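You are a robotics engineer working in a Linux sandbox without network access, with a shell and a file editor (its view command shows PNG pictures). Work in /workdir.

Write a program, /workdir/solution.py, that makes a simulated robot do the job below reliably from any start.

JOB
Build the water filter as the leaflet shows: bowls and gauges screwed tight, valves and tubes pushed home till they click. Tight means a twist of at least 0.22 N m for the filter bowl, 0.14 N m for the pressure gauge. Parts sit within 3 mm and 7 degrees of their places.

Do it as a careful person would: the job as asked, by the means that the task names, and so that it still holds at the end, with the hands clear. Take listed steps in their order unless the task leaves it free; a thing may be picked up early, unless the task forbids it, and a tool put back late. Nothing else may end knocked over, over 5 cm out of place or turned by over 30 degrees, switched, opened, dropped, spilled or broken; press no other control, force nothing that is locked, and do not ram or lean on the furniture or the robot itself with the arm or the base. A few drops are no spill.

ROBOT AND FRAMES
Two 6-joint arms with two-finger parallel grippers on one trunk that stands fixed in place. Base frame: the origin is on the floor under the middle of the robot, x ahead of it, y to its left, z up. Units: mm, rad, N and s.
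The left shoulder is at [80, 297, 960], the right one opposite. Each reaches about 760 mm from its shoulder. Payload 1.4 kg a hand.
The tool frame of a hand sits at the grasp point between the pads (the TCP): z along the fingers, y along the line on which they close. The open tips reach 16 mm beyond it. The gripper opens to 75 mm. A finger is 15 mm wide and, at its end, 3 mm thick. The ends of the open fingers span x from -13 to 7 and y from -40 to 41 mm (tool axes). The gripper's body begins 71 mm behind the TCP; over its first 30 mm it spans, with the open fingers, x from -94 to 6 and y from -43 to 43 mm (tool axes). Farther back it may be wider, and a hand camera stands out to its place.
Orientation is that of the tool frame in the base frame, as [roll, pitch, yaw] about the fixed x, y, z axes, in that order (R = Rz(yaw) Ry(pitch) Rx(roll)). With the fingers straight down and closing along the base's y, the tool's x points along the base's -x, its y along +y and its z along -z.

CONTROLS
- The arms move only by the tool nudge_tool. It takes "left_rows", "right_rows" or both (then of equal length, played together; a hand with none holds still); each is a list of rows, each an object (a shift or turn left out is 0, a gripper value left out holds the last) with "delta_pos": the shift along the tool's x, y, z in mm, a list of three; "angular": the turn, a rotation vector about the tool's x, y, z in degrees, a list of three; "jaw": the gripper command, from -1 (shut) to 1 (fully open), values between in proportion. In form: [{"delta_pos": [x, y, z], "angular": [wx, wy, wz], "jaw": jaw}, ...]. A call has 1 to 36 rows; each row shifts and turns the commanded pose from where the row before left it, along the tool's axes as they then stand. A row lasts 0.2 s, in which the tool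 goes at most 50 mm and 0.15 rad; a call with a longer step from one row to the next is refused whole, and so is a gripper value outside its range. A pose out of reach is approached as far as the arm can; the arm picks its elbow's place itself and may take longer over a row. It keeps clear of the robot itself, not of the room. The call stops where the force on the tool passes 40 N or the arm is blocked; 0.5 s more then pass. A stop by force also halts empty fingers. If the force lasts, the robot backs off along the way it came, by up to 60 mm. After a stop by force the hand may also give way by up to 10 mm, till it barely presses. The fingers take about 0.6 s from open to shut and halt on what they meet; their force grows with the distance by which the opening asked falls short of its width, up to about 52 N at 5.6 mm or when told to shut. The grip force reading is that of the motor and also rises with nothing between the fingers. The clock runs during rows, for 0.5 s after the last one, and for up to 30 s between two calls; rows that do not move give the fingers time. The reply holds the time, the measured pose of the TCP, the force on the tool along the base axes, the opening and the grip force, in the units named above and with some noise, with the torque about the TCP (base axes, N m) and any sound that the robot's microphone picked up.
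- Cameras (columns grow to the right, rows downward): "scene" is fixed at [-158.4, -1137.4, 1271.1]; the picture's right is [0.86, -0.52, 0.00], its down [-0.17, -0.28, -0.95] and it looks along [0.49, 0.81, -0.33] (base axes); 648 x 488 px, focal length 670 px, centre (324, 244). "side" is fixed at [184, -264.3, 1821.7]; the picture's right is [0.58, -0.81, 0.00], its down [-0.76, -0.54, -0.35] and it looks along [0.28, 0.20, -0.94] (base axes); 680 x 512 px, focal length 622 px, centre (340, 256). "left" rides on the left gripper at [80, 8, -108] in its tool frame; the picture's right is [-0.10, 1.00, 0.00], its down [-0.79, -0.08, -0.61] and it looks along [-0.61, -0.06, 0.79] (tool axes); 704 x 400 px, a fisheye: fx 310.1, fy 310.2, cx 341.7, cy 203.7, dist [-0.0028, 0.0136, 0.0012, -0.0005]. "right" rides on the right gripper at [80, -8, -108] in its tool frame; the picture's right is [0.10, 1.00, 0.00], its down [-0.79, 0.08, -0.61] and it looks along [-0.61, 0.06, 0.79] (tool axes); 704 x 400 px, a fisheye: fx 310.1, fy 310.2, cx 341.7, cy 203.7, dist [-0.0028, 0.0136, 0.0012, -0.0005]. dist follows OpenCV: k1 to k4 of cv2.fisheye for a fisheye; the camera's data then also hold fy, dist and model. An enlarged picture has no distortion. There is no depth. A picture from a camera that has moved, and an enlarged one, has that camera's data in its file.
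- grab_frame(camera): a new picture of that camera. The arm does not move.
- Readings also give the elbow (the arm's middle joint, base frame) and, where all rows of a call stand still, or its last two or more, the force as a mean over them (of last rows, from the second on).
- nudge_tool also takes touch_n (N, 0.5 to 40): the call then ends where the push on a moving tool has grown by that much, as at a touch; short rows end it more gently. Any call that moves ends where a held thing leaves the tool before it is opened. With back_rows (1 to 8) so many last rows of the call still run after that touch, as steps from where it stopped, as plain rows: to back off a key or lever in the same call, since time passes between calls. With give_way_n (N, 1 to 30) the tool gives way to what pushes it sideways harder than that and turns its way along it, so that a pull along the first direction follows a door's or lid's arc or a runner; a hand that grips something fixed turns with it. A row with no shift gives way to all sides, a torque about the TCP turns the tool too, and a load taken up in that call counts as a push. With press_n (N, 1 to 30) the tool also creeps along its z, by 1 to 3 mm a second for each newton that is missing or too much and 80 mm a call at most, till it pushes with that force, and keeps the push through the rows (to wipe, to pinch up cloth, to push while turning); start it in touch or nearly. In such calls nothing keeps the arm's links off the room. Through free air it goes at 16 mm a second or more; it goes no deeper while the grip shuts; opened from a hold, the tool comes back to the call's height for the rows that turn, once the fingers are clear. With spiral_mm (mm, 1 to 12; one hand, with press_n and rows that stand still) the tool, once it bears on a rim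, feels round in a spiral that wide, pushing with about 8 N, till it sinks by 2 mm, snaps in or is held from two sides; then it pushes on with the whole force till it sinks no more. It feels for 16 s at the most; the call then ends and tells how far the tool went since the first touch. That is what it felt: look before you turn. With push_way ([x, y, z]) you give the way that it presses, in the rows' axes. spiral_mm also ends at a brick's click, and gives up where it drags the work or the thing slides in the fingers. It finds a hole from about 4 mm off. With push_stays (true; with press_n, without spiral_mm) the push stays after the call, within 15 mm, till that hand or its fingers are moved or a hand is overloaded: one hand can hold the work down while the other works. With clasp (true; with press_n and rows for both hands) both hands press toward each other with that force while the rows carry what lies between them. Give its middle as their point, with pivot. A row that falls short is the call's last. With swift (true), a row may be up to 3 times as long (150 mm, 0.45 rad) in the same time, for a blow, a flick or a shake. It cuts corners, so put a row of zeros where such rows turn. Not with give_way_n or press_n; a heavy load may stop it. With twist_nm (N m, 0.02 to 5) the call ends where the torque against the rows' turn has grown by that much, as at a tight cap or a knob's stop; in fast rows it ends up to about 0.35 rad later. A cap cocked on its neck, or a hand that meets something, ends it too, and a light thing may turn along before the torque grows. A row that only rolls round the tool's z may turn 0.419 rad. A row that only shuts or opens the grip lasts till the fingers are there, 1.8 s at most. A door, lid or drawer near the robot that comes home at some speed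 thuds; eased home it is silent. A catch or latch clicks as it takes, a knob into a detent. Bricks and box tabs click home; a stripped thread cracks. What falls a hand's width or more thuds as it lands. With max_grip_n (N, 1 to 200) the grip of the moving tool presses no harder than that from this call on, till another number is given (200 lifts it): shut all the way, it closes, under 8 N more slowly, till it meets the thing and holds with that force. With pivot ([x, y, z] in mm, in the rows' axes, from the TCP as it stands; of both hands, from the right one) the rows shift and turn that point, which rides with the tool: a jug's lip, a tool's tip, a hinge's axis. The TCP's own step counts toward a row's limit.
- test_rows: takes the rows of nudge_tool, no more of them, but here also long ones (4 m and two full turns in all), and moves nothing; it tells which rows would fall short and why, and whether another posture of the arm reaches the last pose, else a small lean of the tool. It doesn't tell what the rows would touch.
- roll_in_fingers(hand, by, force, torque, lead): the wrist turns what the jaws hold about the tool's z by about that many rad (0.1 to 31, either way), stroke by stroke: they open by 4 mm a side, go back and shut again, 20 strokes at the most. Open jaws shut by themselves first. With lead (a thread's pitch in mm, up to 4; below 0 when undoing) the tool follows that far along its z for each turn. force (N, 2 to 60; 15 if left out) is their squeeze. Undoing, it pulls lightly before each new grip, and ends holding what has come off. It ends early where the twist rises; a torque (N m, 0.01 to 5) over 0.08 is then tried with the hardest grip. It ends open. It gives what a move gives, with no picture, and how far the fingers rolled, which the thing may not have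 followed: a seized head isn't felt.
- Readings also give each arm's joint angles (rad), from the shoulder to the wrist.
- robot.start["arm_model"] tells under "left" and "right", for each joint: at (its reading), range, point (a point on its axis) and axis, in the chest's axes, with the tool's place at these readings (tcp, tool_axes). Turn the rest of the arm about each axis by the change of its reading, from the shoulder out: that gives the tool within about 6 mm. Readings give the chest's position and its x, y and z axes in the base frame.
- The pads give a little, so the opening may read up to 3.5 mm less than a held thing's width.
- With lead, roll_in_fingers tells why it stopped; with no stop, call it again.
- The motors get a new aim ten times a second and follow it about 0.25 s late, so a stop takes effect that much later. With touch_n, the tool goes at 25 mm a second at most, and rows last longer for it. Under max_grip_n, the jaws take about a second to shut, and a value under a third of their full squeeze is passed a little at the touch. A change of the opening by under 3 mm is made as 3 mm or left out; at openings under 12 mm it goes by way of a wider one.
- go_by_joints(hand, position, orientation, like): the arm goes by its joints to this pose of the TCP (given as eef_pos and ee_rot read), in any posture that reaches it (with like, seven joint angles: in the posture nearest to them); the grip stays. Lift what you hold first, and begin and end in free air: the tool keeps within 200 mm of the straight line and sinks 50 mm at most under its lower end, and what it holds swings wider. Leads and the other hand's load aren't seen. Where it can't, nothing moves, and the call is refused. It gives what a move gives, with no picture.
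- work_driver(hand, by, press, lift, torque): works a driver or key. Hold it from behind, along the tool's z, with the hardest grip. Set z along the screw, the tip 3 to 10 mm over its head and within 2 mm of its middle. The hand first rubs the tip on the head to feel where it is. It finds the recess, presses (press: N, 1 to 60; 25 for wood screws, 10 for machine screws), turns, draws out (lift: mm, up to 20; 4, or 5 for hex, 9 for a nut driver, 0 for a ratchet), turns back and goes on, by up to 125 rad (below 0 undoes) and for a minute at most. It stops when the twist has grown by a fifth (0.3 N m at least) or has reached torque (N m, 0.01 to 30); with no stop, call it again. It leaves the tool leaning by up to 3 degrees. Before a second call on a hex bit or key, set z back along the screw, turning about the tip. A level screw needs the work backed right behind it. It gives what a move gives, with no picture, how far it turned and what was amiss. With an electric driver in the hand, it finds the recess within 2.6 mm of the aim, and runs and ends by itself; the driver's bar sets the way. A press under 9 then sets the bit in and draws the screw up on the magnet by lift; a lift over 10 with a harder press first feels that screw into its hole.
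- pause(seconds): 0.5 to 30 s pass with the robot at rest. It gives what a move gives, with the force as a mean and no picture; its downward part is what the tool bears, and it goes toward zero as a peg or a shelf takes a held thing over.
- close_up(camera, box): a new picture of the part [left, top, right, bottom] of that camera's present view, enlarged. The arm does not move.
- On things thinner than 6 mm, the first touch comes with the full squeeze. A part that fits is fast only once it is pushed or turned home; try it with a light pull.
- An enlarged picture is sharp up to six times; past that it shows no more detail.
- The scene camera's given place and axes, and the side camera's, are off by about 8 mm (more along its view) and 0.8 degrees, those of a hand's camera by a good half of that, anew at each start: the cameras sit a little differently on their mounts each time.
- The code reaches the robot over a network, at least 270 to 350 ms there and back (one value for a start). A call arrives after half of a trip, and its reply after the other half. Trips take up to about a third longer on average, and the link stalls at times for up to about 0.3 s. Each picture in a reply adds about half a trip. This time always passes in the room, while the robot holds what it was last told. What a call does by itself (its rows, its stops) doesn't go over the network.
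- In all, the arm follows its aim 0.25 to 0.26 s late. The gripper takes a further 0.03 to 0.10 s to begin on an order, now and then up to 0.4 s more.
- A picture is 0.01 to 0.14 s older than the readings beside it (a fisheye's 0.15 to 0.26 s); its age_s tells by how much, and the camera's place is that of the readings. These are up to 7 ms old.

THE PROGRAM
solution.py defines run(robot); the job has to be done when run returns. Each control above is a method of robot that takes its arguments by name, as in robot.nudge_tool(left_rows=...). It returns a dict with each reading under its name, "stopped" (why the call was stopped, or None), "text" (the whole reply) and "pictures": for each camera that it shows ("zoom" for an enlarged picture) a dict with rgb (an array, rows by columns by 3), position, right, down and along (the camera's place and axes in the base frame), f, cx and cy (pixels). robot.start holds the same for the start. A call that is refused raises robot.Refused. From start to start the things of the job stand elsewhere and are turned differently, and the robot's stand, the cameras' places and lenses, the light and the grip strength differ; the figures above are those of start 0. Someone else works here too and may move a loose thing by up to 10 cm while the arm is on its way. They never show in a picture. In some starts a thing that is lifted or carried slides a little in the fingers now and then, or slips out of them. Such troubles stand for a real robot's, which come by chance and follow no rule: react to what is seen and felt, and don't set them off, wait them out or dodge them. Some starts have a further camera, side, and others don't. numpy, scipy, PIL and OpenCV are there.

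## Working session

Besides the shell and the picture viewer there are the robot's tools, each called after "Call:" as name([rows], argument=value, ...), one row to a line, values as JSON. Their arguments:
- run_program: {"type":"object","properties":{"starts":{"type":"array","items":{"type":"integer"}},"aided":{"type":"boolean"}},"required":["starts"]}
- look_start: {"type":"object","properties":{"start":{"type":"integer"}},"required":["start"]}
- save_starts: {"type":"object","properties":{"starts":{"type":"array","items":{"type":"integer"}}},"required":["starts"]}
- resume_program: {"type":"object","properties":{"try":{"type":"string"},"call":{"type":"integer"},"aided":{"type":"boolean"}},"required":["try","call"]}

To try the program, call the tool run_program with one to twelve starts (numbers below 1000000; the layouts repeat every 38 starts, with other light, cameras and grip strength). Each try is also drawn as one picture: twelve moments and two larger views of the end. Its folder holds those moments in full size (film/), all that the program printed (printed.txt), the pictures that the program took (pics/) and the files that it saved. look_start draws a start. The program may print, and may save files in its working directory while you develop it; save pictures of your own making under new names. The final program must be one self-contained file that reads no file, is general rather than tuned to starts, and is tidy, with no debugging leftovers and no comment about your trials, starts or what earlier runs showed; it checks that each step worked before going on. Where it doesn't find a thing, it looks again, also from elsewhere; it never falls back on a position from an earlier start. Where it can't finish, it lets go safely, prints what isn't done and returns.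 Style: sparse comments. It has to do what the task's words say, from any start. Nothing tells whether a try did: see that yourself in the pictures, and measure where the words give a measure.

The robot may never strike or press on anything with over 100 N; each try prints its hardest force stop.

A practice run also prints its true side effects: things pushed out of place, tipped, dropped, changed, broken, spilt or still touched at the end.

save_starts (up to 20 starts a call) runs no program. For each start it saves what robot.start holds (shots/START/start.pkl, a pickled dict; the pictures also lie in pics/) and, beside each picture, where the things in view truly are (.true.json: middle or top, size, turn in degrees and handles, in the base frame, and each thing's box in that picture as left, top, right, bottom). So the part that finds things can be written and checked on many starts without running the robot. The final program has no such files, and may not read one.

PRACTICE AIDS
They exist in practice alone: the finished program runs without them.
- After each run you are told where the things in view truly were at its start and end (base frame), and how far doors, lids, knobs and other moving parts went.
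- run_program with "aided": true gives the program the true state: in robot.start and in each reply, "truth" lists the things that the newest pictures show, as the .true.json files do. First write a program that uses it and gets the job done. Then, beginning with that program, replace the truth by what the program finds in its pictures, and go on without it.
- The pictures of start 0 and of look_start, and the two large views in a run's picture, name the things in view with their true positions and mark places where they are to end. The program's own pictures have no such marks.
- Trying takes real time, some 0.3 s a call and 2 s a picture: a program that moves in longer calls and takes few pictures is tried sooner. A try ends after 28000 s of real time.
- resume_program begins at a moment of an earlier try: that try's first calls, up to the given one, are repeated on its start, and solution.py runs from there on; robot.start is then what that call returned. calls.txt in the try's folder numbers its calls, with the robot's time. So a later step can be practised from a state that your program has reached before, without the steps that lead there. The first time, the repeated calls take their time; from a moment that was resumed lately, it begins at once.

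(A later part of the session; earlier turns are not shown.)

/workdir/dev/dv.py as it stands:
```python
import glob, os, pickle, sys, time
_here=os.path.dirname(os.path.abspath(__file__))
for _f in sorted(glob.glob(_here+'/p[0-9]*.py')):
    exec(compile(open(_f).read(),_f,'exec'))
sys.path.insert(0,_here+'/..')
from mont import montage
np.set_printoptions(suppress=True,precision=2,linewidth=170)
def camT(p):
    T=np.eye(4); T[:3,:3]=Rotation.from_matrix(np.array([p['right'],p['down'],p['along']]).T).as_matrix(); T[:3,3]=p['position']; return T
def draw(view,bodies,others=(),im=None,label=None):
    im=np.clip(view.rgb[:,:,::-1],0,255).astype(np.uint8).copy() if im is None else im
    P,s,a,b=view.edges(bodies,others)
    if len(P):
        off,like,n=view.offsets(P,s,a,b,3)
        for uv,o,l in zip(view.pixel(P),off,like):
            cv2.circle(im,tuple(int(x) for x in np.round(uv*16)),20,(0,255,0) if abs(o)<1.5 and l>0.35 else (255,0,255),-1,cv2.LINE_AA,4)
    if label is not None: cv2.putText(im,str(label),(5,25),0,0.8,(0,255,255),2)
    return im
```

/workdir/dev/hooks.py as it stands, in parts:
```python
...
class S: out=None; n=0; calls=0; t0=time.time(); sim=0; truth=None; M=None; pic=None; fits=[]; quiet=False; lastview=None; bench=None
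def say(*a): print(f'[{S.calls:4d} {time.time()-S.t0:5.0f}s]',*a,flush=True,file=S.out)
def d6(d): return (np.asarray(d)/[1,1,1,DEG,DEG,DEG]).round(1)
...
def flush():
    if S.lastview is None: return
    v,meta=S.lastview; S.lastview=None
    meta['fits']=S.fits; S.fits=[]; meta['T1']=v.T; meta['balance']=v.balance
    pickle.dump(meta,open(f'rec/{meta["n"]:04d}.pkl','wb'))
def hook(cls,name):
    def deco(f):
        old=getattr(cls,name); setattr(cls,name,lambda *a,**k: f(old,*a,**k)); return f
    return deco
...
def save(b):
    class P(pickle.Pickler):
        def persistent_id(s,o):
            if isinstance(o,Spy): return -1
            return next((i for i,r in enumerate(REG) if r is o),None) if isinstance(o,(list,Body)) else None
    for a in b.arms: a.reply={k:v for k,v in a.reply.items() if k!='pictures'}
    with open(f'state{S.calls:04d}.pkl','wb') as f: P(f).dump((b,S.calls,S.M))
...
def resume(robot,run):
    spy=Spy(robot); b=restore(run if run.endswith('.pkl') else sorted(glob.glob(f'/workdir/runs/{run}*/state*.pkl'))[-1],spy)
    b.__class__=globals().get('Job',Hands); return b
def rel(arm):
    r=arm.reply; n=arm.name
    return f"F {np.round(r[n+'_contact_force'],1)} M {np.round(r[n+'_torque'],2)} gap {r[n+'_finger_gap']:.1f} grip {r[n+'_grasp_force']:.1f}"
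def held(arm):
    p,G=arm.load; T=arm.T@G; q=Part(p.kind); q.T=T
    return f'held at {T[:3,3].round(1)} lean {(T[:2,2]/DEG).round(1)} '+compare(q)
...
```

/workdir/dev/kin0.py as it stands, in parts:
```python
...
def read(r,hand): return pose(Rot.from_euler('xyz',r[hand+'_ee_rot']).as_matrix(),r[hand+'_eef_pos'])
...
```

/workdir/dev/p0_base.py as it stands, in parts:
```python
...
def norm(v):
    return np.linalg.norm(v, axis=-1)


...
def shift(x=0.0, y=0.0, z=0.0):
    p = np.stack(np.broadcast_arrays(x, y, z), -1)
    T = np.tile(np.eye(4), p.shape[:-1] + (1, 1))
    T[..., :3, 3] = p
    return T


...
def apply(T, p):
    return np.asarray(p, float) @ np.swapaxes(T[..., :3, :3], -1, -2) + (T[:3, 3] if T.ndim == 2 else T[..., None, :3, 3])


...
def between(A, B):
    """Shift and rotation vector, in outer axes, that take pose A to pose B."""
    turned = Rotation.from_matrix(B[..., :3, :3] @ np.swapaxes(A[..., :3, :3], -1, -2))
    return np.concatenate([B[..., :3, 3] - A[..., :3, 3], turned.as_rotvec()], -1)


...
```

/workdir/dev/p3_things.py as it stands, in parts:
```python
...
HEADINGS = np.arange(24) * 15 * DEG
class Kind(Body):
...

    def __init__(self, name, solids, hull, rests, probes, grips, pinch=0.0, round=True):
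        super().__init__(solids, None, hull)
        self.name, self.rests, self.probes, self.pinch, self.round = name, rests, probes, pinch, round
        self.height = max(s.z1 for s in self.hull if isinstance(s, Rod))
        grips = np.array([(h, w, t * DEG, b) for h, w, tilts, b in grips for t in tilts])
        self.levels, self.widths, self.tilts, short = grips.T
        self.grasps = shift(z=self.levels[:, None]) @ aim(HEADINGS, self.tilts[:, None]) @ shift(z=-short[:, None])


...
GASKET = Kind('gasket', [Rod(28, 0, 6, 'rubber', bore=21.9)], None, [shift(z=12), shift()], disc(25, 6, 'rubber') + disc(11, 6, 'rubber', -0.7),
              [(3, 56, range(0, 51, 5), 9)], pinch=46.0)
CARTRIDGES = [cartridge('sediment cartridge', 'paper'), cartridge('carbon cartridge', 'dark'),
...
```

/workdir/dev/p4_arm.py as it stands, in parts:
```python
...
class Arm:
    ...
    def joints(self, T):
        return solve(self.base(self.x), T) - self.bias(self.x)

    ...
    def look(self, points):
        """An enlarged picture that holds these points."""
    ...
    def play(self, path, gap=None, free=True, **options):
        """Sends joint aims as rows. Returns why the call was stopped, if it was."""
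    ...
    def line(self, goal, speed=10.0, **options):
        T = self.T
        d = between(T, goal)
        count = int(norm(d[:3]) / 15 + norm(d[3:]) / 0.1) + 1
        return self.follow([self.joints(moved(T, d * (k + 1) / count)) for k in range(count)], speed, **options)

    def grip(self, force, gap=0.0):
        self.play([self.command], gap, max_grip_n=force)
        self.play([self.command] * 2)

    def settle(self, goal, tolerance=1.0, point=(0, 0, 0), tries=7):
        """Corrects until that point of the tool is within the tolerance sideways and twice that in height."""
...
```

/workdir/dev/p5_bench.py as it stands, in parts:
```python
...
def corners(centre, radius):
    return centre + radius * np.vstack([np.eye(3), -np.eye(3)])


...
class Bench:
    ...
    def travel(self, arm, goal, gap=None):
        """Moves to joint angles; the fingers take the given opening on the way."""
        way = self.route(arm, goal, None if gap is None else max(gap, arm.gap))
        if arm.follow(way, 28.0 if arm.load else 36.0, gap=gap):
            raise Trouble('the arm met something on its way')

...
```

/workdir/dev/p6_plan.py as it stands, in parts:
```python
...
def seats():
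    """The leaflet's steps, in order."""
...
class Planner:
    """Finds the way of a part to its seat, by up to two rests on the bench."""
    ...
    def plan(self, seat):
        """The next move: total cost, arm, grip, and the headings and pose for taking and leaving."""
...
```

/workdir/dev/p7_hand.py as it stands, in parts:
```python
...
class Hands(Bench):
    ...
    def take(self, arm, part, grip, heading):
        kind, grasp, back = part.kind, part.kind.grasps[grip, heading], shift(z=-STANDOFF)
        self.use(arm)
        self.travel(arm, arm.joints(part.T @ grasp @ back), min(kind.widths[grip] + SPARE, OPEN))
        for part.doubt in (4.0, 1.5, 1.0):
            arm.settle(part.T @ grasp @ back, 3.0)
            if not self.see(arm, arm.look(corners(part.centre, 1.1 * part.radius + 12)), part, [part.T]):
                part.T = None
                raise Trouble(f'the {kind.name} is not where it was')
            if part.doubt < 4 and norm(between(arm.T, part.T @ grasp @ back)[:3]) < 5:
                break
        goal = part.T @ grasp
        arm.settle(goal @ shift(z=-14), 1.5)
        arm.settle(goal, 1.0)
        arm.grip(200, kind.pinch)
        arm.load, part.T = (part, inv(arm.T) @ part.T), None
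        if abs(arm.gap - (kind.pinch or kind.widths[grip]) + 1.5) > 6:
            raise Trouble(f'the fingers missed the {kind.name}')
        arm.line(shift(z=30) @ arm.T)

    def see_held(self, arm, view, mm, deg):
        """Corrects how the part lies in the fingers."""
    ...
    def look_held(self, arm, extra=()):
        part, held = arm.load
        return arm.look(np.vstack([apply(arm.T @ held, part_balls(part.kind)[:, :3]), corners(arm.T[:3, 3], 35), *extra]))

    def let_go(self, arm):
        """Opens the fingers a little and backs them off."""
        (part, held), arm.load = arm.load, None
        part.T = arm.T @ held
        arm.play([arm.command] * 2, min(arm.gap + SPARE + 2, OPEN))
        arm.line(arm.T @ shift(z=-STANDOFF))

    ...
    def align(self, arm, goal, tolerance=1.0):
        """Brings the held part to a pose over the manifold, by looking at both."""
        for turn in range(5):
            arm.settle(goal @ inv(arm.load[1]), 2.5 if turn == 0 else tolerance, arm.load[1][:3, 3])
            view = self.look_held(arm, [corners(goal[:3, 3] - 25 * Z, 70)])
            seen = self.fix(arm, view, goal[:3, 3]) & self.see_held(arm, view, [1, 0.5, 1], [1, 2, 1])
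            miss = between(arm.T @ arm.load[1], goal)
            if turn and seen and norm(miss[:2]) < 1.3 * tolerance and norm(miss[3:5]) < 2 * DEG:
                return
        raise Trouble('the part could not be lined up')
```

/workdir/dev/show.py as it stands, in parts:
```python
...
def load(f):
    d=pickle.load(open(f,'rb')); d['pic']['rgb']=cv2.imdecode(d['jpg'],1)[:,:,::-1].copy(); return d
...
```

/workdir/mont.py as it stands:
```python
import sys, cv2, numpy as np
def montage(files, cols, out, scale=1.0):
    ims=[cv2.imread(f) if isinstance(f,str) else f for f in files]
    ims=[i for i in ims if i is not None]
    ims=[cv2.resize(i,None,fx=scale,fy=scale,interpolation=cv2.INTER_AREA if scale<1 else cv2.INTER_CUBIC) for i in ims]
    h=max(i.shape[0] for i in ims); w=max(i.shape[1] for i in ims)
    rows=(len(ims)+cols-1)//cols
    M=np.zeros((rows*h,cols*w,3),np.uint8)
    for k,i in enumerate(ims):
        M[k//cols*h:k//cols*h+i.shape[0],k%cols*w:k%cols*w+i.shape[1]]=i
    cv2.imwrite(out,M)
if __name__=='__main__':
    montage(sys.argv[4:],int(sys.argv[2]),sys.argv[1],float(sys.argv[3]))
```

View /tmp/m.png

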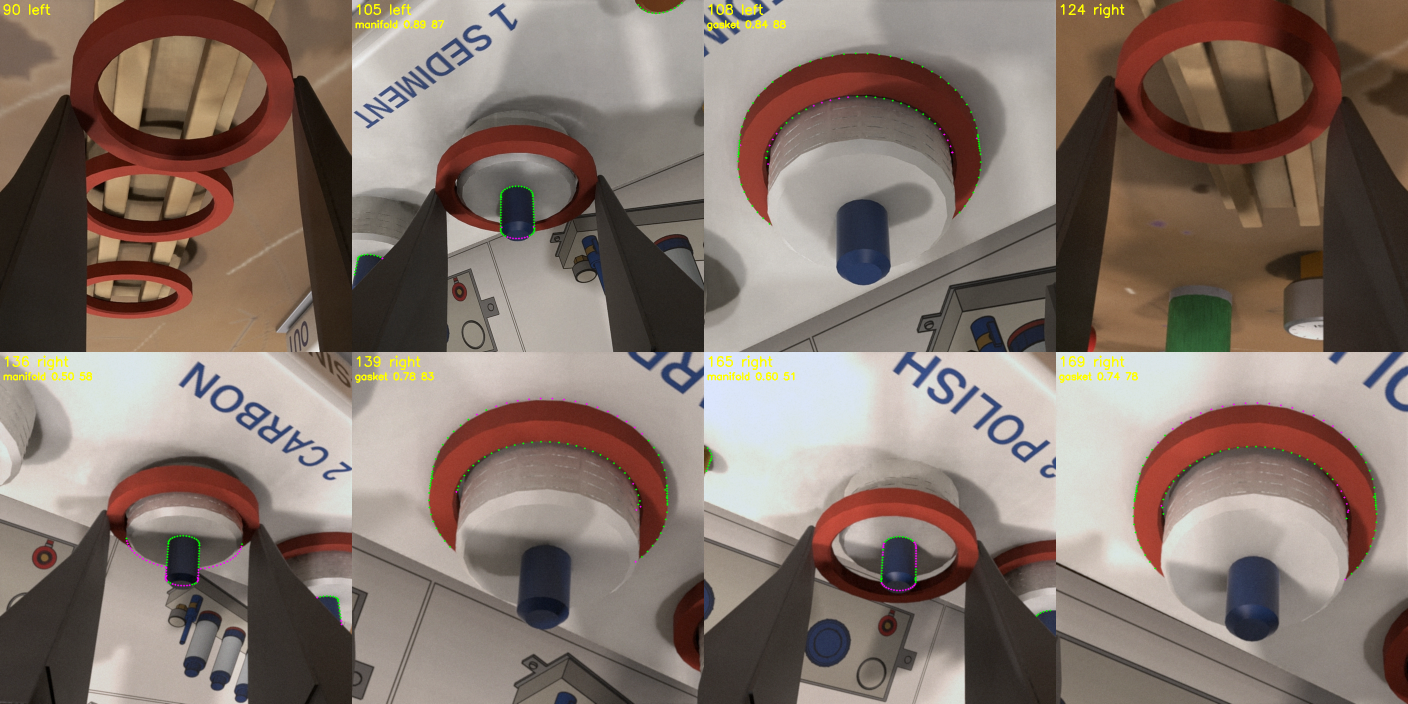

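```bash
cd /workdir/dev; python - <<'EOF'
s=open('p4_arm.py').read()
s=s.replace('''    def grip(self, force, gap=0.0):
        self.play([self.command], gap, max_grip_n=force)
        self.play([self.command] * 2)
''','''    def grip(self, force):
        self.play([self.command], 0.0, max_grip_n=force)
        self.play([self.command] * 2)

    def press(self, force, rows=5, **options):
        """Pushes straight down."""
        stopped = self.play([self.command] * rows, press_n=force, push_way=(-self.T[2, :3]).tolist(), **options)
        self.command = self.q
        return stopped
''')
open('p4_arm.py','w').write(s)
s=open('p7_hand.py').read()
s=s.replace("arm.grip(200, kind.pinch)","arm.grip(kind.force)").replace("if abs(arm.gap - (kind.pinch or kind.widths[grip]) + 1.5) > 6:","if not kind.widths[grip] * (0.5 if kind is GASKET else 0.95) - 4 < arm.gap < kind.widths[grip] + 4:")
open('p7_hand.py','w').write(s)
s=open('p3_things.py').read()
s=s.replace("pinch=0.0","force=200.0").replace("self.pinch, self.round = name, rests, probes, pinch, round","self.force, self.round = name, rests, probes, force, round").replace("pinch=46.0","force=6.0")
open('p3_things.py','w').write(s)
s=open('hooks.py').read()
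s+='''
@hook(Arm,'press')
def _(old,arm,*a,**k):
    T=arm.T; r=old(arm,*a,**k); say('   press',a,k,'went',d6(between(T,arm.T)),rel(arm),'|',arm.reply['text'].split('time:')[0][:300].replace('\\n',' ')); return r
def truth_of(b,arm,part):
    if S.truth is None: return ''
    c=part.centre if part.T is not None else apply(arm.T@arm.load[1],part.middle)
    ts=[t for t in S.truth if part.kind.name in t['name']]
    if not ts: return 'no truth'
    t=min(ts,key=lambda t:norm(np.array(t['centre'])-S.M-c)); return f"TRUE {np.array(t['centre'])-S.M} yaw {t['yaw']} tilt {t['tilt']}"
'''
open('hooks.py','w').write(s)
EOF
cat > /workdir/solution.py <<'EOF'
import sys
sys.path.insert(0,'/workdir/dev')
from hooks import *
def run(robot):
    b=resume(robot,'012_start38'); S.quiet=True
    try:
      for seat,off in zip(seats()[:6],(0,2.5,4,0,2,3.5)):
        part=min([p for p in b.parts if p.kind is seat.kind and not p.fitted],key=lambda p:norm(p.centre-seat.T[:3,3]))
        c,arm,g,take,put,rest=Planner(b,part).plan(seat); say('plan',part.kind.name,arm.name,g,take,put)
        b.take(arm,part,g,take)
        goal=shift(off)@seat.T@rz(HEADINGS[put]-HEADINGS[take])
        if part.kind is GASKET:
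            b.look_held(arm); say(held(arm))
            b.travel(arm,arm.joints(shift(z=seat.lift)@goal@inv(arm.load[1])))
            for k in range(2):
                arm.settle(shift(z=seat.entry+8)@goal@inv(arm.load[1]),1.2 if k else 2.5)
                b.fix(arm,b.look_held(arm,[corners(goal[:3,3],70)]),goal[:3,3]); say(held(arm))
            arm.play([arm.command]*3,46); arm.line(shift(z=12)@goal@inv(arm.load[1]),3.0); b.look_held(arm); say(held(arm),rel(arm))
            arm.load=None; arm.play([arm.command]*4,66); arm.line(arm.T@shift(z=-STANDOFF))
        else:
            b.see_held(arm,b.look_held(arm),[2,1,2],[2,4,2])
            b.travel(arm,arm.joints(shift(z=seat.lift)@goal@inv(arm.load[1])))
            b.align(arm,shift(z=seat.entry+4)@goal); save(b)
            arm.line(shift(z=-4)@goal@inv(arm.load[1]),2.0,touch_n=4,free=False); say(held(arm),rel(arm))
            arm.press(10,spiral_mm=4); b.look_held(arm); say(held(arm))
            arm.press(25,10); b.look_held(arm); say(held(arm))
            b.let_go(arm)
        part.T=seat.T; part.fitted=True
        arm.look(corners(part.centre,70)); say(truth_of(b,arm,part)); save(b)
    finally: flush()
EOF
```

```text
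(no output)
```

Call:
resume_program(try="012_start38", call=77, aided=true)

```text
start 38: the program crashed; ended at 342 s after 144 calls; force stops 0; side effects: sink cartridge0 is still touched; picture: runs/018_start38/film.png
truly, at the start (base frame, mm): bowl gasket middle [415.0, 73.0, 755.0], turned -90.0 degrees; sediment cartridge middle [530.0, 405.0, 782.0], turned 81.0 degrees; bowl gasket middle [415.0, -15.0, 755.0], turned -90.0 degrees; carbon cartridge middle [364.0, 328.0, 782.0], turned 160.0 degrees; bowl gasket middle [415.0, -103.0, 755.0], turned -90.0 degrees; polishing cartridge middle [474.0, 238.0, 782.0], turned -152.0 degrees; filter bowl middle [761.0, -331.0, 767.0], turned 51.0 degrees; filter bowl middle [372.0, -457.0, 767.0], turned 25.0 degrees; filter bowl middle [429.0, -338.0, 767.0], turned -175.0 degrees; pressure gauge middle [401.0, 182.0, 757.0], turned 7.0 degrees; inlet valve middle [576.0, 281.0, 751.0], turned -152.0 degrees; inlet tube middle [492.0, -380.0, 781.0], turned -90.0 degrees; pressure gauge middle [632.0, 356.0, 757.0], turned 103.0 degrees; outlet valve middle [481.0, -471.0, 751.0], turned 135.0 degrees; outlet tube middle [548.0, -380.0, 781.0], turned -90.0 degrees
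truly, at the end (base frame, mm): bowl gasket middle [573.0, 64.0, 773.0], turned -43.0 degrees; sediment cartridge middle [575.0, 64.0, 849.0], turned 81.0 degrees; bowl gasket middle [573.0, -15.0, 773.0], turned -137.0 degrees; carbon cartridge middle [364.0, 328.0, 782.0], turned 160.0 degrees; bowl gasket middle [573.0, -95.0, 773.0], turned -154.0 degrees; polishing cartridge middle [474.0, 238.0, 782.0], turned -152.0 degrees; filter bowl middle [761.0, -331.0, 767.0], turned 51.0 degrees; filter bowl middle [372.0, -457.0, 767.0], turned 25.0 degrees; filter bowl middle [429.0, -338.0, 767.0], turned -175.0 degrees; pressure gauge middle [401.0, 182.0, 757.0], turned 7.0 degrees; inlet valve middle [576.0, 281.0, 751.0], turned -152.0 degrees; inlet tube middle [492.0, -380.0, 781.0], turned -90.0 degrees; pressure gauge middle [632.0, 356.0, 757.0], turned 103.0 degrees; outlet valve middle [481.0, -471.0, 751.0], turned 135.0 degrees; outlet tube middle [548.0, -380.0, 781.0], turned -90.0 degrees; leaflet middle [738.0, -8.0, 873.0], turned -89.0 degrees
Traceback (most recent call last):
  File "solution.py", line 23, in run
    b.align(arm,shift(z=seat.entry+4)@goal); save(b)
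    ~~~~~~~^^^^^^^^^^^^^^^^^^^^^^^^^^^^^^^^
  File "/workdir/dev/p7_hand.py", line 82, in align
    raise Trouble('the part could not be lined up')
dv.Trouble: the part could not be lined up
```

```bash
cd /workdir; grep -v "fit \|route" runs/018_start38/log.txt | cut -c1-330 | head -90; ls runs/018_start38/rec | tr '\n' ' '
```

```text
[  77     1s] plan gasket left 4 19 22
[  82     8s]    see gasket True (array([-148.6,   85.6,   14.5]), 'err [ 1.4 -2.4 -0.5] yaw 55/-90.0 tilt 0.7/0')
[  83    10s]    see gasket True (array([-148.6,   85.7,   14.6]), 'err [ 1.4 -2.3 -0.4] yaw 62/-90.0 tilt 0.8/0')
[  92    20s]    grip F [-1.4 -0.2  0.5] M [ 0.04 -0.03 -0.07] gap 35.4 grip 9.0
[  95    24s] held at [-148.9   85.9   38.5] lean [0.7 0.4] err [ 2.2 -3.1  4.5] yaw 31/-89.0 tilt 0.8/1
[ 100    35s] held at [13.8 77.9 58.9] lean [-0.9  0.9] err [ 1.7 -0.1  2.9] yaw 133/-43.0 tilt 1.3/1
[ 109    46s] held at [ 6.  79.8 51.6] lean [ 0.5 -0.2] err [ 2.  -0.2  3.6] yaw -22/-43.0 tilt 0.5/6
[ 113    53s] held at [10.5 78.7 40. ] lean [-0.3  0. ] err [ 2.5 -0.3  3. ] yaw 174/-42.0 tilt 0.3/2 F [ 6.8 -1.7 -0.6] M [ 0.01 -0.02  0.04] gap 54.7 grip 7.1
[ 117    58s] TRUE [ 8. 79. 33.] yaw -43.0 tilt 0
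[ 117    59s] plan gasket right 5 5 2
[ 122    68s]    see gasket True (array([-151.5,    0.6,   14.6]), 'err [-1.5  0.6 -0.4] yaw -82/-90.0 tilt 0.6/0')
[ 125    72s]    see gasket True (array([-151.1,    0.4,   14.6]), 'err [-1.1  0.4 -0.4] yaw -90/-90.0 tilt 0.7/0')
[ 133    81s]    grip F [-3.9 -2.7  2. ] M [0.01 0.01 0.07] gap 35.7 grip 5.9
[ 136    86s] held at [-154.3   -0.6   37.2] lean [ 0.3 -0.4] err [-0.2  1.3  5.2] yaw -47/-91.0 tilt 0.5/1
[ 140    95s] held at [ 9.8 -0.3 55. ] lean [-0.3  0.2] err [2.8 0.7 4. ] yaw 141/-137.0 tilt 0.4/1
[ 145   101s] held at [11.7 -0.8 54.4] lean [0.  0.3] err [2.7 1.2 4.4] yaw 84/-136.0 tilt 0.3/1
[ 149   108s] held at [10.6  0.2 39.2] lean [ 0.1 -0.1] err [2.6 1.2 4.2] yaw -58/-137.0 tilt 0.1/3 F [2.8 2.1 0.4] M [-0.02  0.06  0.02] gap 54.9 grip 8.1
[ 152   112s] TRUE [ 8.  0. 33.] yaw -137.0 tilt 0
[ 152   112s] plan gasket right 4 5 1
[ 155   117s]    see gasket True (array([-150.5,  -88.2,   14.9]), 'err [-0.5 -0.2 -0.1] yaw -101/-90.0 tilt 0.4/0')
[ 158   121s]    see gasket True (array([-150.6,  -88.2,   14.9]), 'err [-0.6 -0.2 -0.1] yaw -109/-90.0 tilt 0.4/0')
[ 163   129s]    grip F [-3.6 -0.6  1.5] M [0.   0.01 0.02] gap 35.4 grip 5.5
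[ 165   133s] held at [-150.4  -88.2   39.3] lean [0. 0.] err [ 0.6 -0.2  1.3] yaw 23/-93.0 tilt 0.1/1
[ 170   144s] held at [ 12.1 -78.   54.7] lean [-0.1 -0.3] err [ 2.  -1.  -0.3] yaw -112/-153.0 tilt 0.4/1
[ 177   153s] held at [ 12.3 -80.8  54.8] lean [-0.1  0.1] err [ 2.3 -0.8 -0.2] yaw 145/-154.0 tilt 0.1/1
[ 181   161s] held at [ 13.4 -80.   47.6] lean [-0.4 -0.1] err [ 1.3 -0.  -1.4] yaw -163/-154.0 tilt 0.4/2 F [-5.2 -2.   4.5] M [-0.06  0.18  0.  ] gap 54.6 grip 9.0
[ 184   164s] TRUE [  8. -80.  33.] yaw -154.0 tilt 0
[ 184   165s] plan sediment cartridge left 9 0 0
[ 188   172s]    see sediment cartridge True (array([-38.5, 423.7,  42.7]), 'err [-3.5  3.7  0.7] yaw -142/81.0 tilt 0.5/0')
[ 192   176s]    see sediment cartridge True (array([-38.5, 423.6,  42.6]), 'err [-3.5  3.6  0.6] yaw -151/81.0 tilt 0.6/0')
[ 203   185s]    grip F [-1.1 -0.3 -0.2] M [ 0.06  0.02 -0.02] gap 33.6 grip 52.3
[ 205   188s]    see_held True held at [-37.1 425.1  29.7] lean [-0.2 -0.5] err [-3.2  4.6  1.2] yaw -107/81.0 tilt 0.6/1
[ 209   199s]    see_held False held at [ 9.5 77.2 67.1] lean [0.1 0.3] err [-1.4  0.4  0.6] yaw 74/81.0 tilt 0.3/0
[ 218   212s]    see_held False held at [ 8.5 79.8 66.5] lean [-0.1  0.2] err [-1.5  1.   1. ] yaw 110/81.0 tilt 0.2/0
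[ 219   214s]    see_held False held at [ 8.7 79.7 66.5] lean [-0.1  0.2] err [-1.4  0.9  1. ] yaw 112/81.0 tilt 0.3/0
[ 220   216s]    see_held False held at [ 8.7 79.7 66.5] lean [-0.1  0.2] err [-1.4  0.9  0. ] yaw 113/81.0 tilt 0.3/0
[ 221   218s]    see_held False held at [ 8.7 79.7 66.5] lean [-0.1  0.2] err [-1.3  0.9  0. ] yaw 114/81.0 tilt 0.3/0
0082.pkl 0083.pkl 0095.pkl 0100.pkl 0109.pkl 0113.pkl 0117.pkl 0122.pkl 0125.pkl 0136.pkl 0140.pkl 0145.pkl 0149.pkl 0152.pkl 0155.pkl 0158.pkl 0165.pkl 0170.pkl 0177.pkl 0181.pkl 0184.pkl 0188.pkl 0192.pkl 0205.pkl 0209.pkl 0218.pkl 0219.pkl 0220.pkl 0221.pkl 
```

```bash
cd /workdir/dev; python show.py 018 4 0.55 149 205 219 219r
```

```text
(no output)
```

View /tmp/m.png

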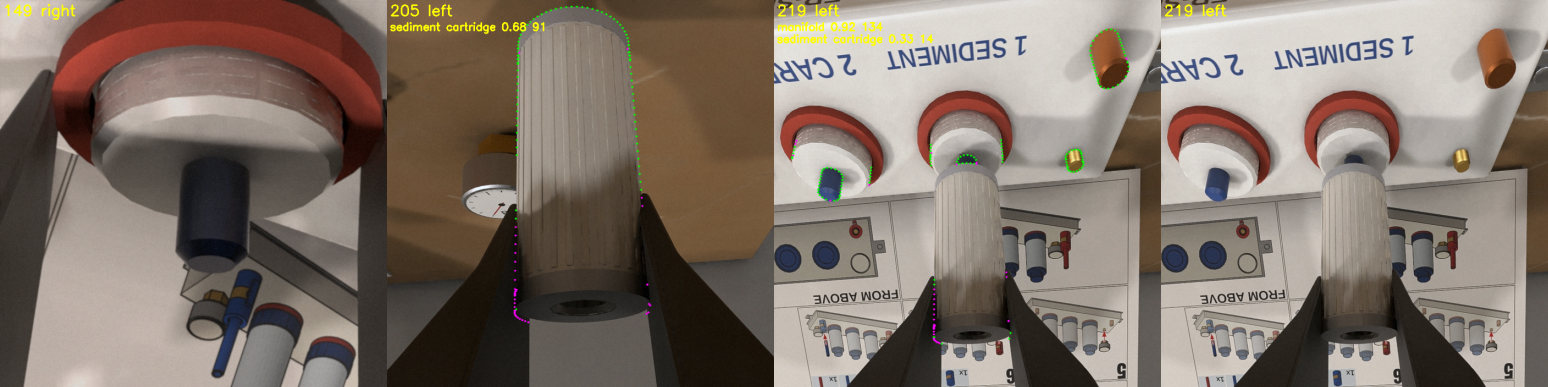

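```bash
cd /workdir/dev; python - <<'EOF'
s=open('p7_hand.py').read()
s=s.replace("seen = self.fix(arm, view, goal[:3, 3]) & self.see_held(arm, view, [1, 0.5, 1], [1, 2, 1])","seen = self.fix(arm, view, goal[:3, 3])\n            self.see_held(arm, view, [1, 0.5, 1], [1, 2, 1])")
open('p7_hand.py','w').write(s)
EOF
cat > /workdir/solution.py <<'EOF'
import sys
sys.path.insert(0,'/workdir/dev')
from hooks import *
def run(robot):
    b=resume(robot,'/workdir/runs/018_start38/state0184.pkl'); S.quiet=True
    try:
      for seat,off in zip(seats()[3:6],(0,2,3.5)):
        part=min([p for p in b.parts if p.kind is seat.kind and not p.fitted],key=lambda p:norm(p.centre-seat.T[:3,3]))
        c,arm,g,take,put,rest=Planner(b,part).plan(seat); say('plan',part.kind.name,arm.name,g,take,put)
        b.take(arm,part,g,take)
        goal=shift(off)@seat.T@rz(HEADINGS[put]-HEADINGS[take])
        b.see_held(arm,b.look_held(arm),[2,1,2],[2,4,2])
        b.travel(arm,arm.joints(shift(z=seat.lift)@goal@inv(arm.load[1])))
        b.align(arm,shift(z=seat.entry+4)@goal); save(b)
        arm.line(shift(z=-4)@goal@inv(arm.load[1]),2.0,touch_n=4,free=False); say(held(arm),rel(arm))
        arm.press(10,spiral_mm=4); b.look_held(arm); say(held(arm))
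        arm.press(25,10); b.look_held(arm); say(held(arm))
        b.let_go(arm)
        part.T=seat.T; part.fitted=True
        arm.look(corners(part.centre,70)); say(truth_of(b,arm,part)); save(b)
    finally: flush()
EOF
```

```text
(no output)
```

Call:
resume_program(try="018_start38", call=184, aided=true)

```text
start 38: the program crashed; ended at 520 s after 143 calls; force stops 0; side effects: sink cartridge2 is still touched; picture: runs/019_start38/film.png
truly, at the start (base frame, mm): bowl gasket middle [415.0, 73.0, 755.0], turned -90.0 degrees; sediment cartridge middle [530.0, 405.0, 782.0], turned 81.0 degrees; bowl gasket middle [415.0, -15.0, 755.0], turned -90.0 degrees; carbon cartridge middle [364.0, 328.0, 782.0], turned 160.0 degrees; bowl gasket middle [415.0, -103.0, 755.0], turned -90.0 degrees; polishing cartridge middle [474.0, 238.0, 782.0], turned -152.0 degrees; filter bowl middle [761.0, -331.0, 767.0], turned 51.0 degrees; filter bowl middle [372.0, -457.0, 767.0], turned 25.0 degrees; filter bowl middle [429.0, -338.0, 767.0], turned -175.0 degrees; pressure gauge middle [401.0, 182.0, 757.0], turned 7.0 degrees; inlet valve middle [576.0, 281.0, 751.0], turned -152.0 degrees; inlet tube middle [492.0, -380.0, 781.0], turned -90.0 degrees; pressure gauge middle [632.0, 356.0, 757.0], turned 103.0 degrees; outlet valve middle [481.0, -471.0, 751.0], turned 135.0 degrees; outlet tube middle [548.0, -380.0, 781.0], turned -90.0 degrees
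truly, at the end (base frame, mm): bowl gasket middle [572.0, 66.0, 773.0], turned -43.0 degrees; sediment cartridge middle [637.0, 11.0, 772.0], turned -178.0 degrees; bowl gasket middle [573.0, -15.0, 773.0], turned -137.0 degrees; carbon cartridge middle [573.0, -15.0, 832.0], turned 104.0 degrees; bowl gasket middle [573.0, -95.0, 773.0], turned -154.0 degrees; polishing cartridge middle [577.0, -96.0, 854.0], turned 143.0 degrees; filter bowl middle [761.0, -331.0, 767.0], turned 51.0 degrees; filter bowl middle [372.0, -457.0, 767.0], turned 25.0 degrees; filter bowl middle [429.0, -338.0, 767.0], turned -175.0 degrees; pressure gauge middle [401.0, 182.0, 757.0], turned 7.0 degrees; inlet valve middle [576.0, 281.0, 751.0], turned -152.0 degrees; inlet tube middle [492.0, -380.0, 781.0], turned -90.0 degrees; pressure gauge middle [632.0, 356.0, 757.0], turned 103.0 degrees; outlet valve middle [481.0, -471.0, 751.0], turned 135.0 degrees; outlet tube middle [548.0, -380.0, 781.0], turned -90.0 degrees; leaflet middle [739.0, -8.0, 873.0], turned -89.0 degrees
Traceback (most recent call last):
  File "solution.py", line 14, in run
    b.align(arm,shift(z=seat.entry+4)@goal); save(b)
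    ~~~~~~~^^^^^^^^^^^^^^^^^^^^^^^^^^^^^^^^
  File "/workdir/dev/p7_hand.py", line 83, in align
    raise Trouble('the part could not be lined up')
dv.Trouble: the part could not be lined up
```

```bash
cd /workdir; grep -v "fit \|route\|  see [a-z]" runs/019_start38/log.txt | cut -c1-420 | head -90
```

```text
[ 184   111s] plan sediment cartridge left 9 0 0
[ 203   129s]    grip F [ 1.8  1.2 -0.2] M [ 0.03  0.06 -0.03] gap 33.4 grip 52.2
[ 205   132s]    see_held True held at [-42.6 422.5  25.3] lean [1.8 0.1] err [-3.2  3.5  0.8] yaw 2/81.0 tilt 1.8/1
[ 210   143s]    see_held False held at [11.8 77.6 66.7] lean [-0.4  0.3] err [-1.5  0.8  0.2] yaw 137/81.0 tilt 0.5/1
[ 218   154s]    see_held False held at [ 9.4 79.5 65.8] lean [-0.1 -0.2] err [-1.6  0.3  0.3] yaw -105/80.0 tilt 0.2/1
[ 219   156s]    STOP nudge_tool stopped in row 3 (left hand): the force on the tool changed by as much as was asked; the commanded pose now lies on the row's line, as far along as the tool got
[ 219   156s] held at [ 9.1 79.9 65.4] lean [-0.  -0.3] err [-2.9  1.7 -1.1] yaw -95/80.0 tilt 0.3/1 F [-3.3  1.3 -0.7] M [-0.01  0.02  0.  ] gap 33.4 grip 51.5
[ 220   173s]    press (10,) {'spiral_mm': 4} went [ 0.1  0.5 -3.4 -1.7 -3.3  0.2] F [ 0.7  0.1 13.4] M [ 0.17  0.36 -0.07] gap 33.4 grip 51.6 | 
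[ 222   176s] held at [14.2 77.6 62.8] lean [-3.5  1.6] err [-2.4  1.8 -3.8] yaw 156/80.0 tilt 3.9/4
[ 223   179s]    press (25, 10) {} went [13.4 -0.9 -6.3 -0.3 -4.   0.9] F [-3.8  1.6 20.2] M [0.3  0.61 0.04] gap 33.3 grip 52.0 | 
[ 225   181s] held at [34.7 75.5 56.4] lean [-7.9  1.9] err [ 3.8  0.9 -8.5] yaw 166/76.0 tilt 8.2/10
[ 229   186s] TRUE [72. 26. 32.] yaw -178.0 tilt 91
[ 229   186s] plan carbon cartridge left 10 4 0
[ 240   197s]    grip F [ 1.1 -0.1  0.2] M [0.02 0.03 0.04] gap 33.4 grip 51.9
[ 243   201s]    see_held True held at [-205.5  343.1   30. ] lean [ 1.6 -0.6] err [ 0.7 -0.3  1.5] yaw -20/160.0 tilt 1.7/1
[ 248   212s]    see_held True held at [10.5 -0.6 67.6] lean [-1.2 -0.3] err [ 0.6  0.2 -0.9] yaw -168/104.0 tilt 1.3/1
[ 252   217s]    see_held True held at [11.4 -1.1 67.8] lean [-0.3 -0.1] err [ 0.3 -0.1 -1.7] yaw -164/104.0 tilt 0.3/0
[ 258   224s]    see_held True held at [11.5 -0.9 68.9] lean [-0.3  0.1] err [-0.7  0.1 -0.6] yaw 166/104.0 tilt 0.3/0
[ 267   234s]    see_held True held at [ 9.7  0.7 68.9] lean [ 0.1 -0.3] err [-0.2  0.5 -1.6] yaw -67/104.0 tilt 0.3/1
[ 268   235s]    STOP nudge_tool stopped in row 3 (left hand): the force on the tool changed by as much as was asked; the commanded pose now lies on the row's line, as far along as the tool got
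[ 268   235s] held at [ 6.   3.5 62.1] lean [ 0.8 -0.8] err [-1.4  1.  -2.4] yaw -43/104.0 tilt 1.1/1 F [ 9.9 -6.6 -1.2] M [0.01 0.07 0.  ] gap 33.1 grip 49.4
[ 269   254s]    press (10,) {'spiral_mm': 4} went [  2.1  -1.  -16.4  -0.   -0.3  -0.2] F [-2.8 -1.3 11.3] M [0.14 0.26 0.16] gap 33.1 grip 50.0 | 
[ 271   257s] held at [ 9.4  1.8 46. ] lean [ 0.3 -0.7] err [ 0.6  2.3 -4.5] yaw -64/103.0 tilt 0.7/1
[ 272   261s]    press (25, 10) {} went [-0.4  1.2 -4.5  0.9 -0.5  0.2] F [-14.9   5.4  23.9] M [0.09 0.53 0.04] gap 33.1 grip 49.6 | 
[ 274   263s] held at [10.5  2.8 41.9] lean [-0.3 -1.5] err [ 1.2  2.7 -8.6] yaw -103/103.0 tilt 1.5/1
[ 278   267s] TRUE [ 8.  0. 92.] yaw 104.0 tilt 0
[ 278   268s] plan polishing cartridge left 11 0 20
[ 292   281s]    grip F [ 1.8  0.7 -0.7] M [-0.08 -0.05  0.  ] gap 33.9 grip 51.8
[ 294   284s]    see_held True held at [-94.7 255.8  24.7] lean [ 1.  -0.5] err [ 1.   1.4 -0.8] yaw -28/-152.0 tilt 1.1/1
[ 301   298s]    see_held True held at [ 13.2 -81.1  64.7] lean [-0.8  0.2] err [ 0.6  0.  -1.8] yaw 164/143.0 tilt 0.9/1
[ 307   305s]    see_held True held at [ 11.9 -82.3  69.2] lean [0.  0.6] err [ 0.9  0.1 -2.3] yaw 88/143.0 tilt 0.6/1
[ 316   316s]    see_held True held at [ 14.9 -81.7  70.7] lean [-0.5  1. ] err [ 0.5  0.1 -1.8] yaw 118/143.0 tilt 1.1/1
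[ 323   324s]    see_held True held at [ 13.5 -80.3  68.1] lean [0.  0.1] err [ 0.5 -0.2 -2.4] yaw 74/143.0 tilt 0.1/0
[ 327   329s]    see_held True held at [ 13.  -81.3  69.2] lean [-0.1  0.1] err [ 1.  -0.3 -2.3] yaw 134/143.0 tilt 0.1/0
```

```bash
cat > /workdir/solution.py <<'EOF'
import sys
sys.path.insert(0,'/workdir/dev')
from hooks import *
def run(robot):
    b=resume(robot,'012_start38'); S.quiet=True; arm=b.arms[0]; rec=[]
    def note(tag):
        r=arm.reply; rec.append(dict(tag=tag,cmd=arm.command.copy(),q=arm.q.copy(),J=r['left_joint angles'],F=r['left_contact_force'],M=r['left_torque'],T=arm.T))
    try:
        b.use(arm); G=shift(*NECKS[0],42)@aim(-20*DEG,35*DEG)@shift(z=-6)
        b.travel(arm,arm.joints(G@shift(z=-45)),60); b.fix(arm,arm.look(corners(G[:3,3],80)),G[:3,3])
        arm.settle(G@shift(z=-15),2); arm.settle(G,1.5); say({k:v for k,v in arm.reply.items() if k.startswith('left')})
        arm.grip(200); c0=arm.command.copy(); note('start'); save(b)
        for j,size in enumerate((0.4,0.4,0.5,1.5,1.5,2.0)):
            for m in (1,2,3,1,-1,-2,-3,-1,0):
                s=np.zeros(6); s[j]=m*size*DEG
                if arm.play([c0+s]*4,free=False): c0=arm.command.copy()
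                note((j,m))
        arm.play([arm.command]*3,60); arm.line(arm.T@shift(z=-45))
    finally: pickle.dump(rec,open('comp.pkl','wb')); flush()
EOF
```

```text
(no output)
```

Call:
resume_program(try="012_start38", call=77)

```text
start 38: the program ran to its end; ended at 237 s after 65 calls; force stops 0; side effects: none; picture: runs/020_start38/film.png
truly, at the start (base frame, mm): bowl gasket middle [415.0, 73.0, 755.0], turned -90.0 degrees; sediment cartridge middle [530.0, 405.0, 782.0], turned 81.0 degrees; bowl gasket middle [415.0, -15.0, 755.0], turned -90.0 degrees; carbon cartridge middle [364.0, 328.0, 782.0], turned 160.0 degrees; bowl gasket middle [415.0, -103.0, 755.0], turned -90.0 degrees; polishing cartridge middle [474.0, 238.0, 782.0], turned -152.0 degrees; filter bowl middle [761.0, -331.0, 767.0], turned 51.0 degrees; filter bowl middle [372.0, -457.0, 767.0], turned 25.0 degrees; filter bowl middle [429.0, -338.0, 767.0], turned -175.0 degrees; pressure gauge middle [401.0, 182.0, 757.0], turned 7.0 degrees; inlet valve middle [576.0, 281.0, 751.0], turned -152.0 degrees; inlet tube middle [492.0, -380.0, 781.0], turned -90.0 degrees; pressure gauge middle [632.0, 356.0, 757.0], turned 103.0 degrees; outlet valve middle [481.0, -471.0, 751.0], turned 135.0 degrees; outlet tube middle [548.0, -380.0, 781.0], turned -90.0 degrees
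truly, at the end (base frame, mm): bowl gasket middle [415.0, 73.0, 755.0], turned -90.0 degrees; sediment cartridge middle [530.0, 405.0, 782.0], turned 81.0 degrees; bowl gasket middle [415.0, -15.0, 755.0], turned -90.0 degrees; carbon cartridge middle [364.0, 328.0, 782.0], turned 160.0 degrees; bowl gasket middle [415.0, -103.0, 755.0], turned -90.0 degrees; polishing cartridge middle [474.0, 238.0, 782.0], turned -152.0 degrees; filter bowl middle [761.0, -331.0, 767.0], turned 51.0 degrees; filter bowl middle [372.0, -457.0, 767.0], turned 25.0 degrees; filter bowl middle [429.0, -338.0, 767.0], turned -175.0 degrees; pressure gauge middle [401.0, 182.0, 757.0], turned 7.0 degrees; inlet valve middle [576.0, 281.0, 751.0], turned -152.0 degrees; inlet tube middle [492.0, -380.0, 781.0], turned -90.0 degrees; pressure gauge middle [632.0, 356.0, 757.0], turned 103.0 degrees; outlet valve middle [481.0, -471.0, 751.0], turned 135.0 degrees; outlet tube middle [548.0, -380.0, 781.0], turned -90.0 degrees; leaflet middle [738.0, -8.0, 873.0], turned -89.0 degrees
```

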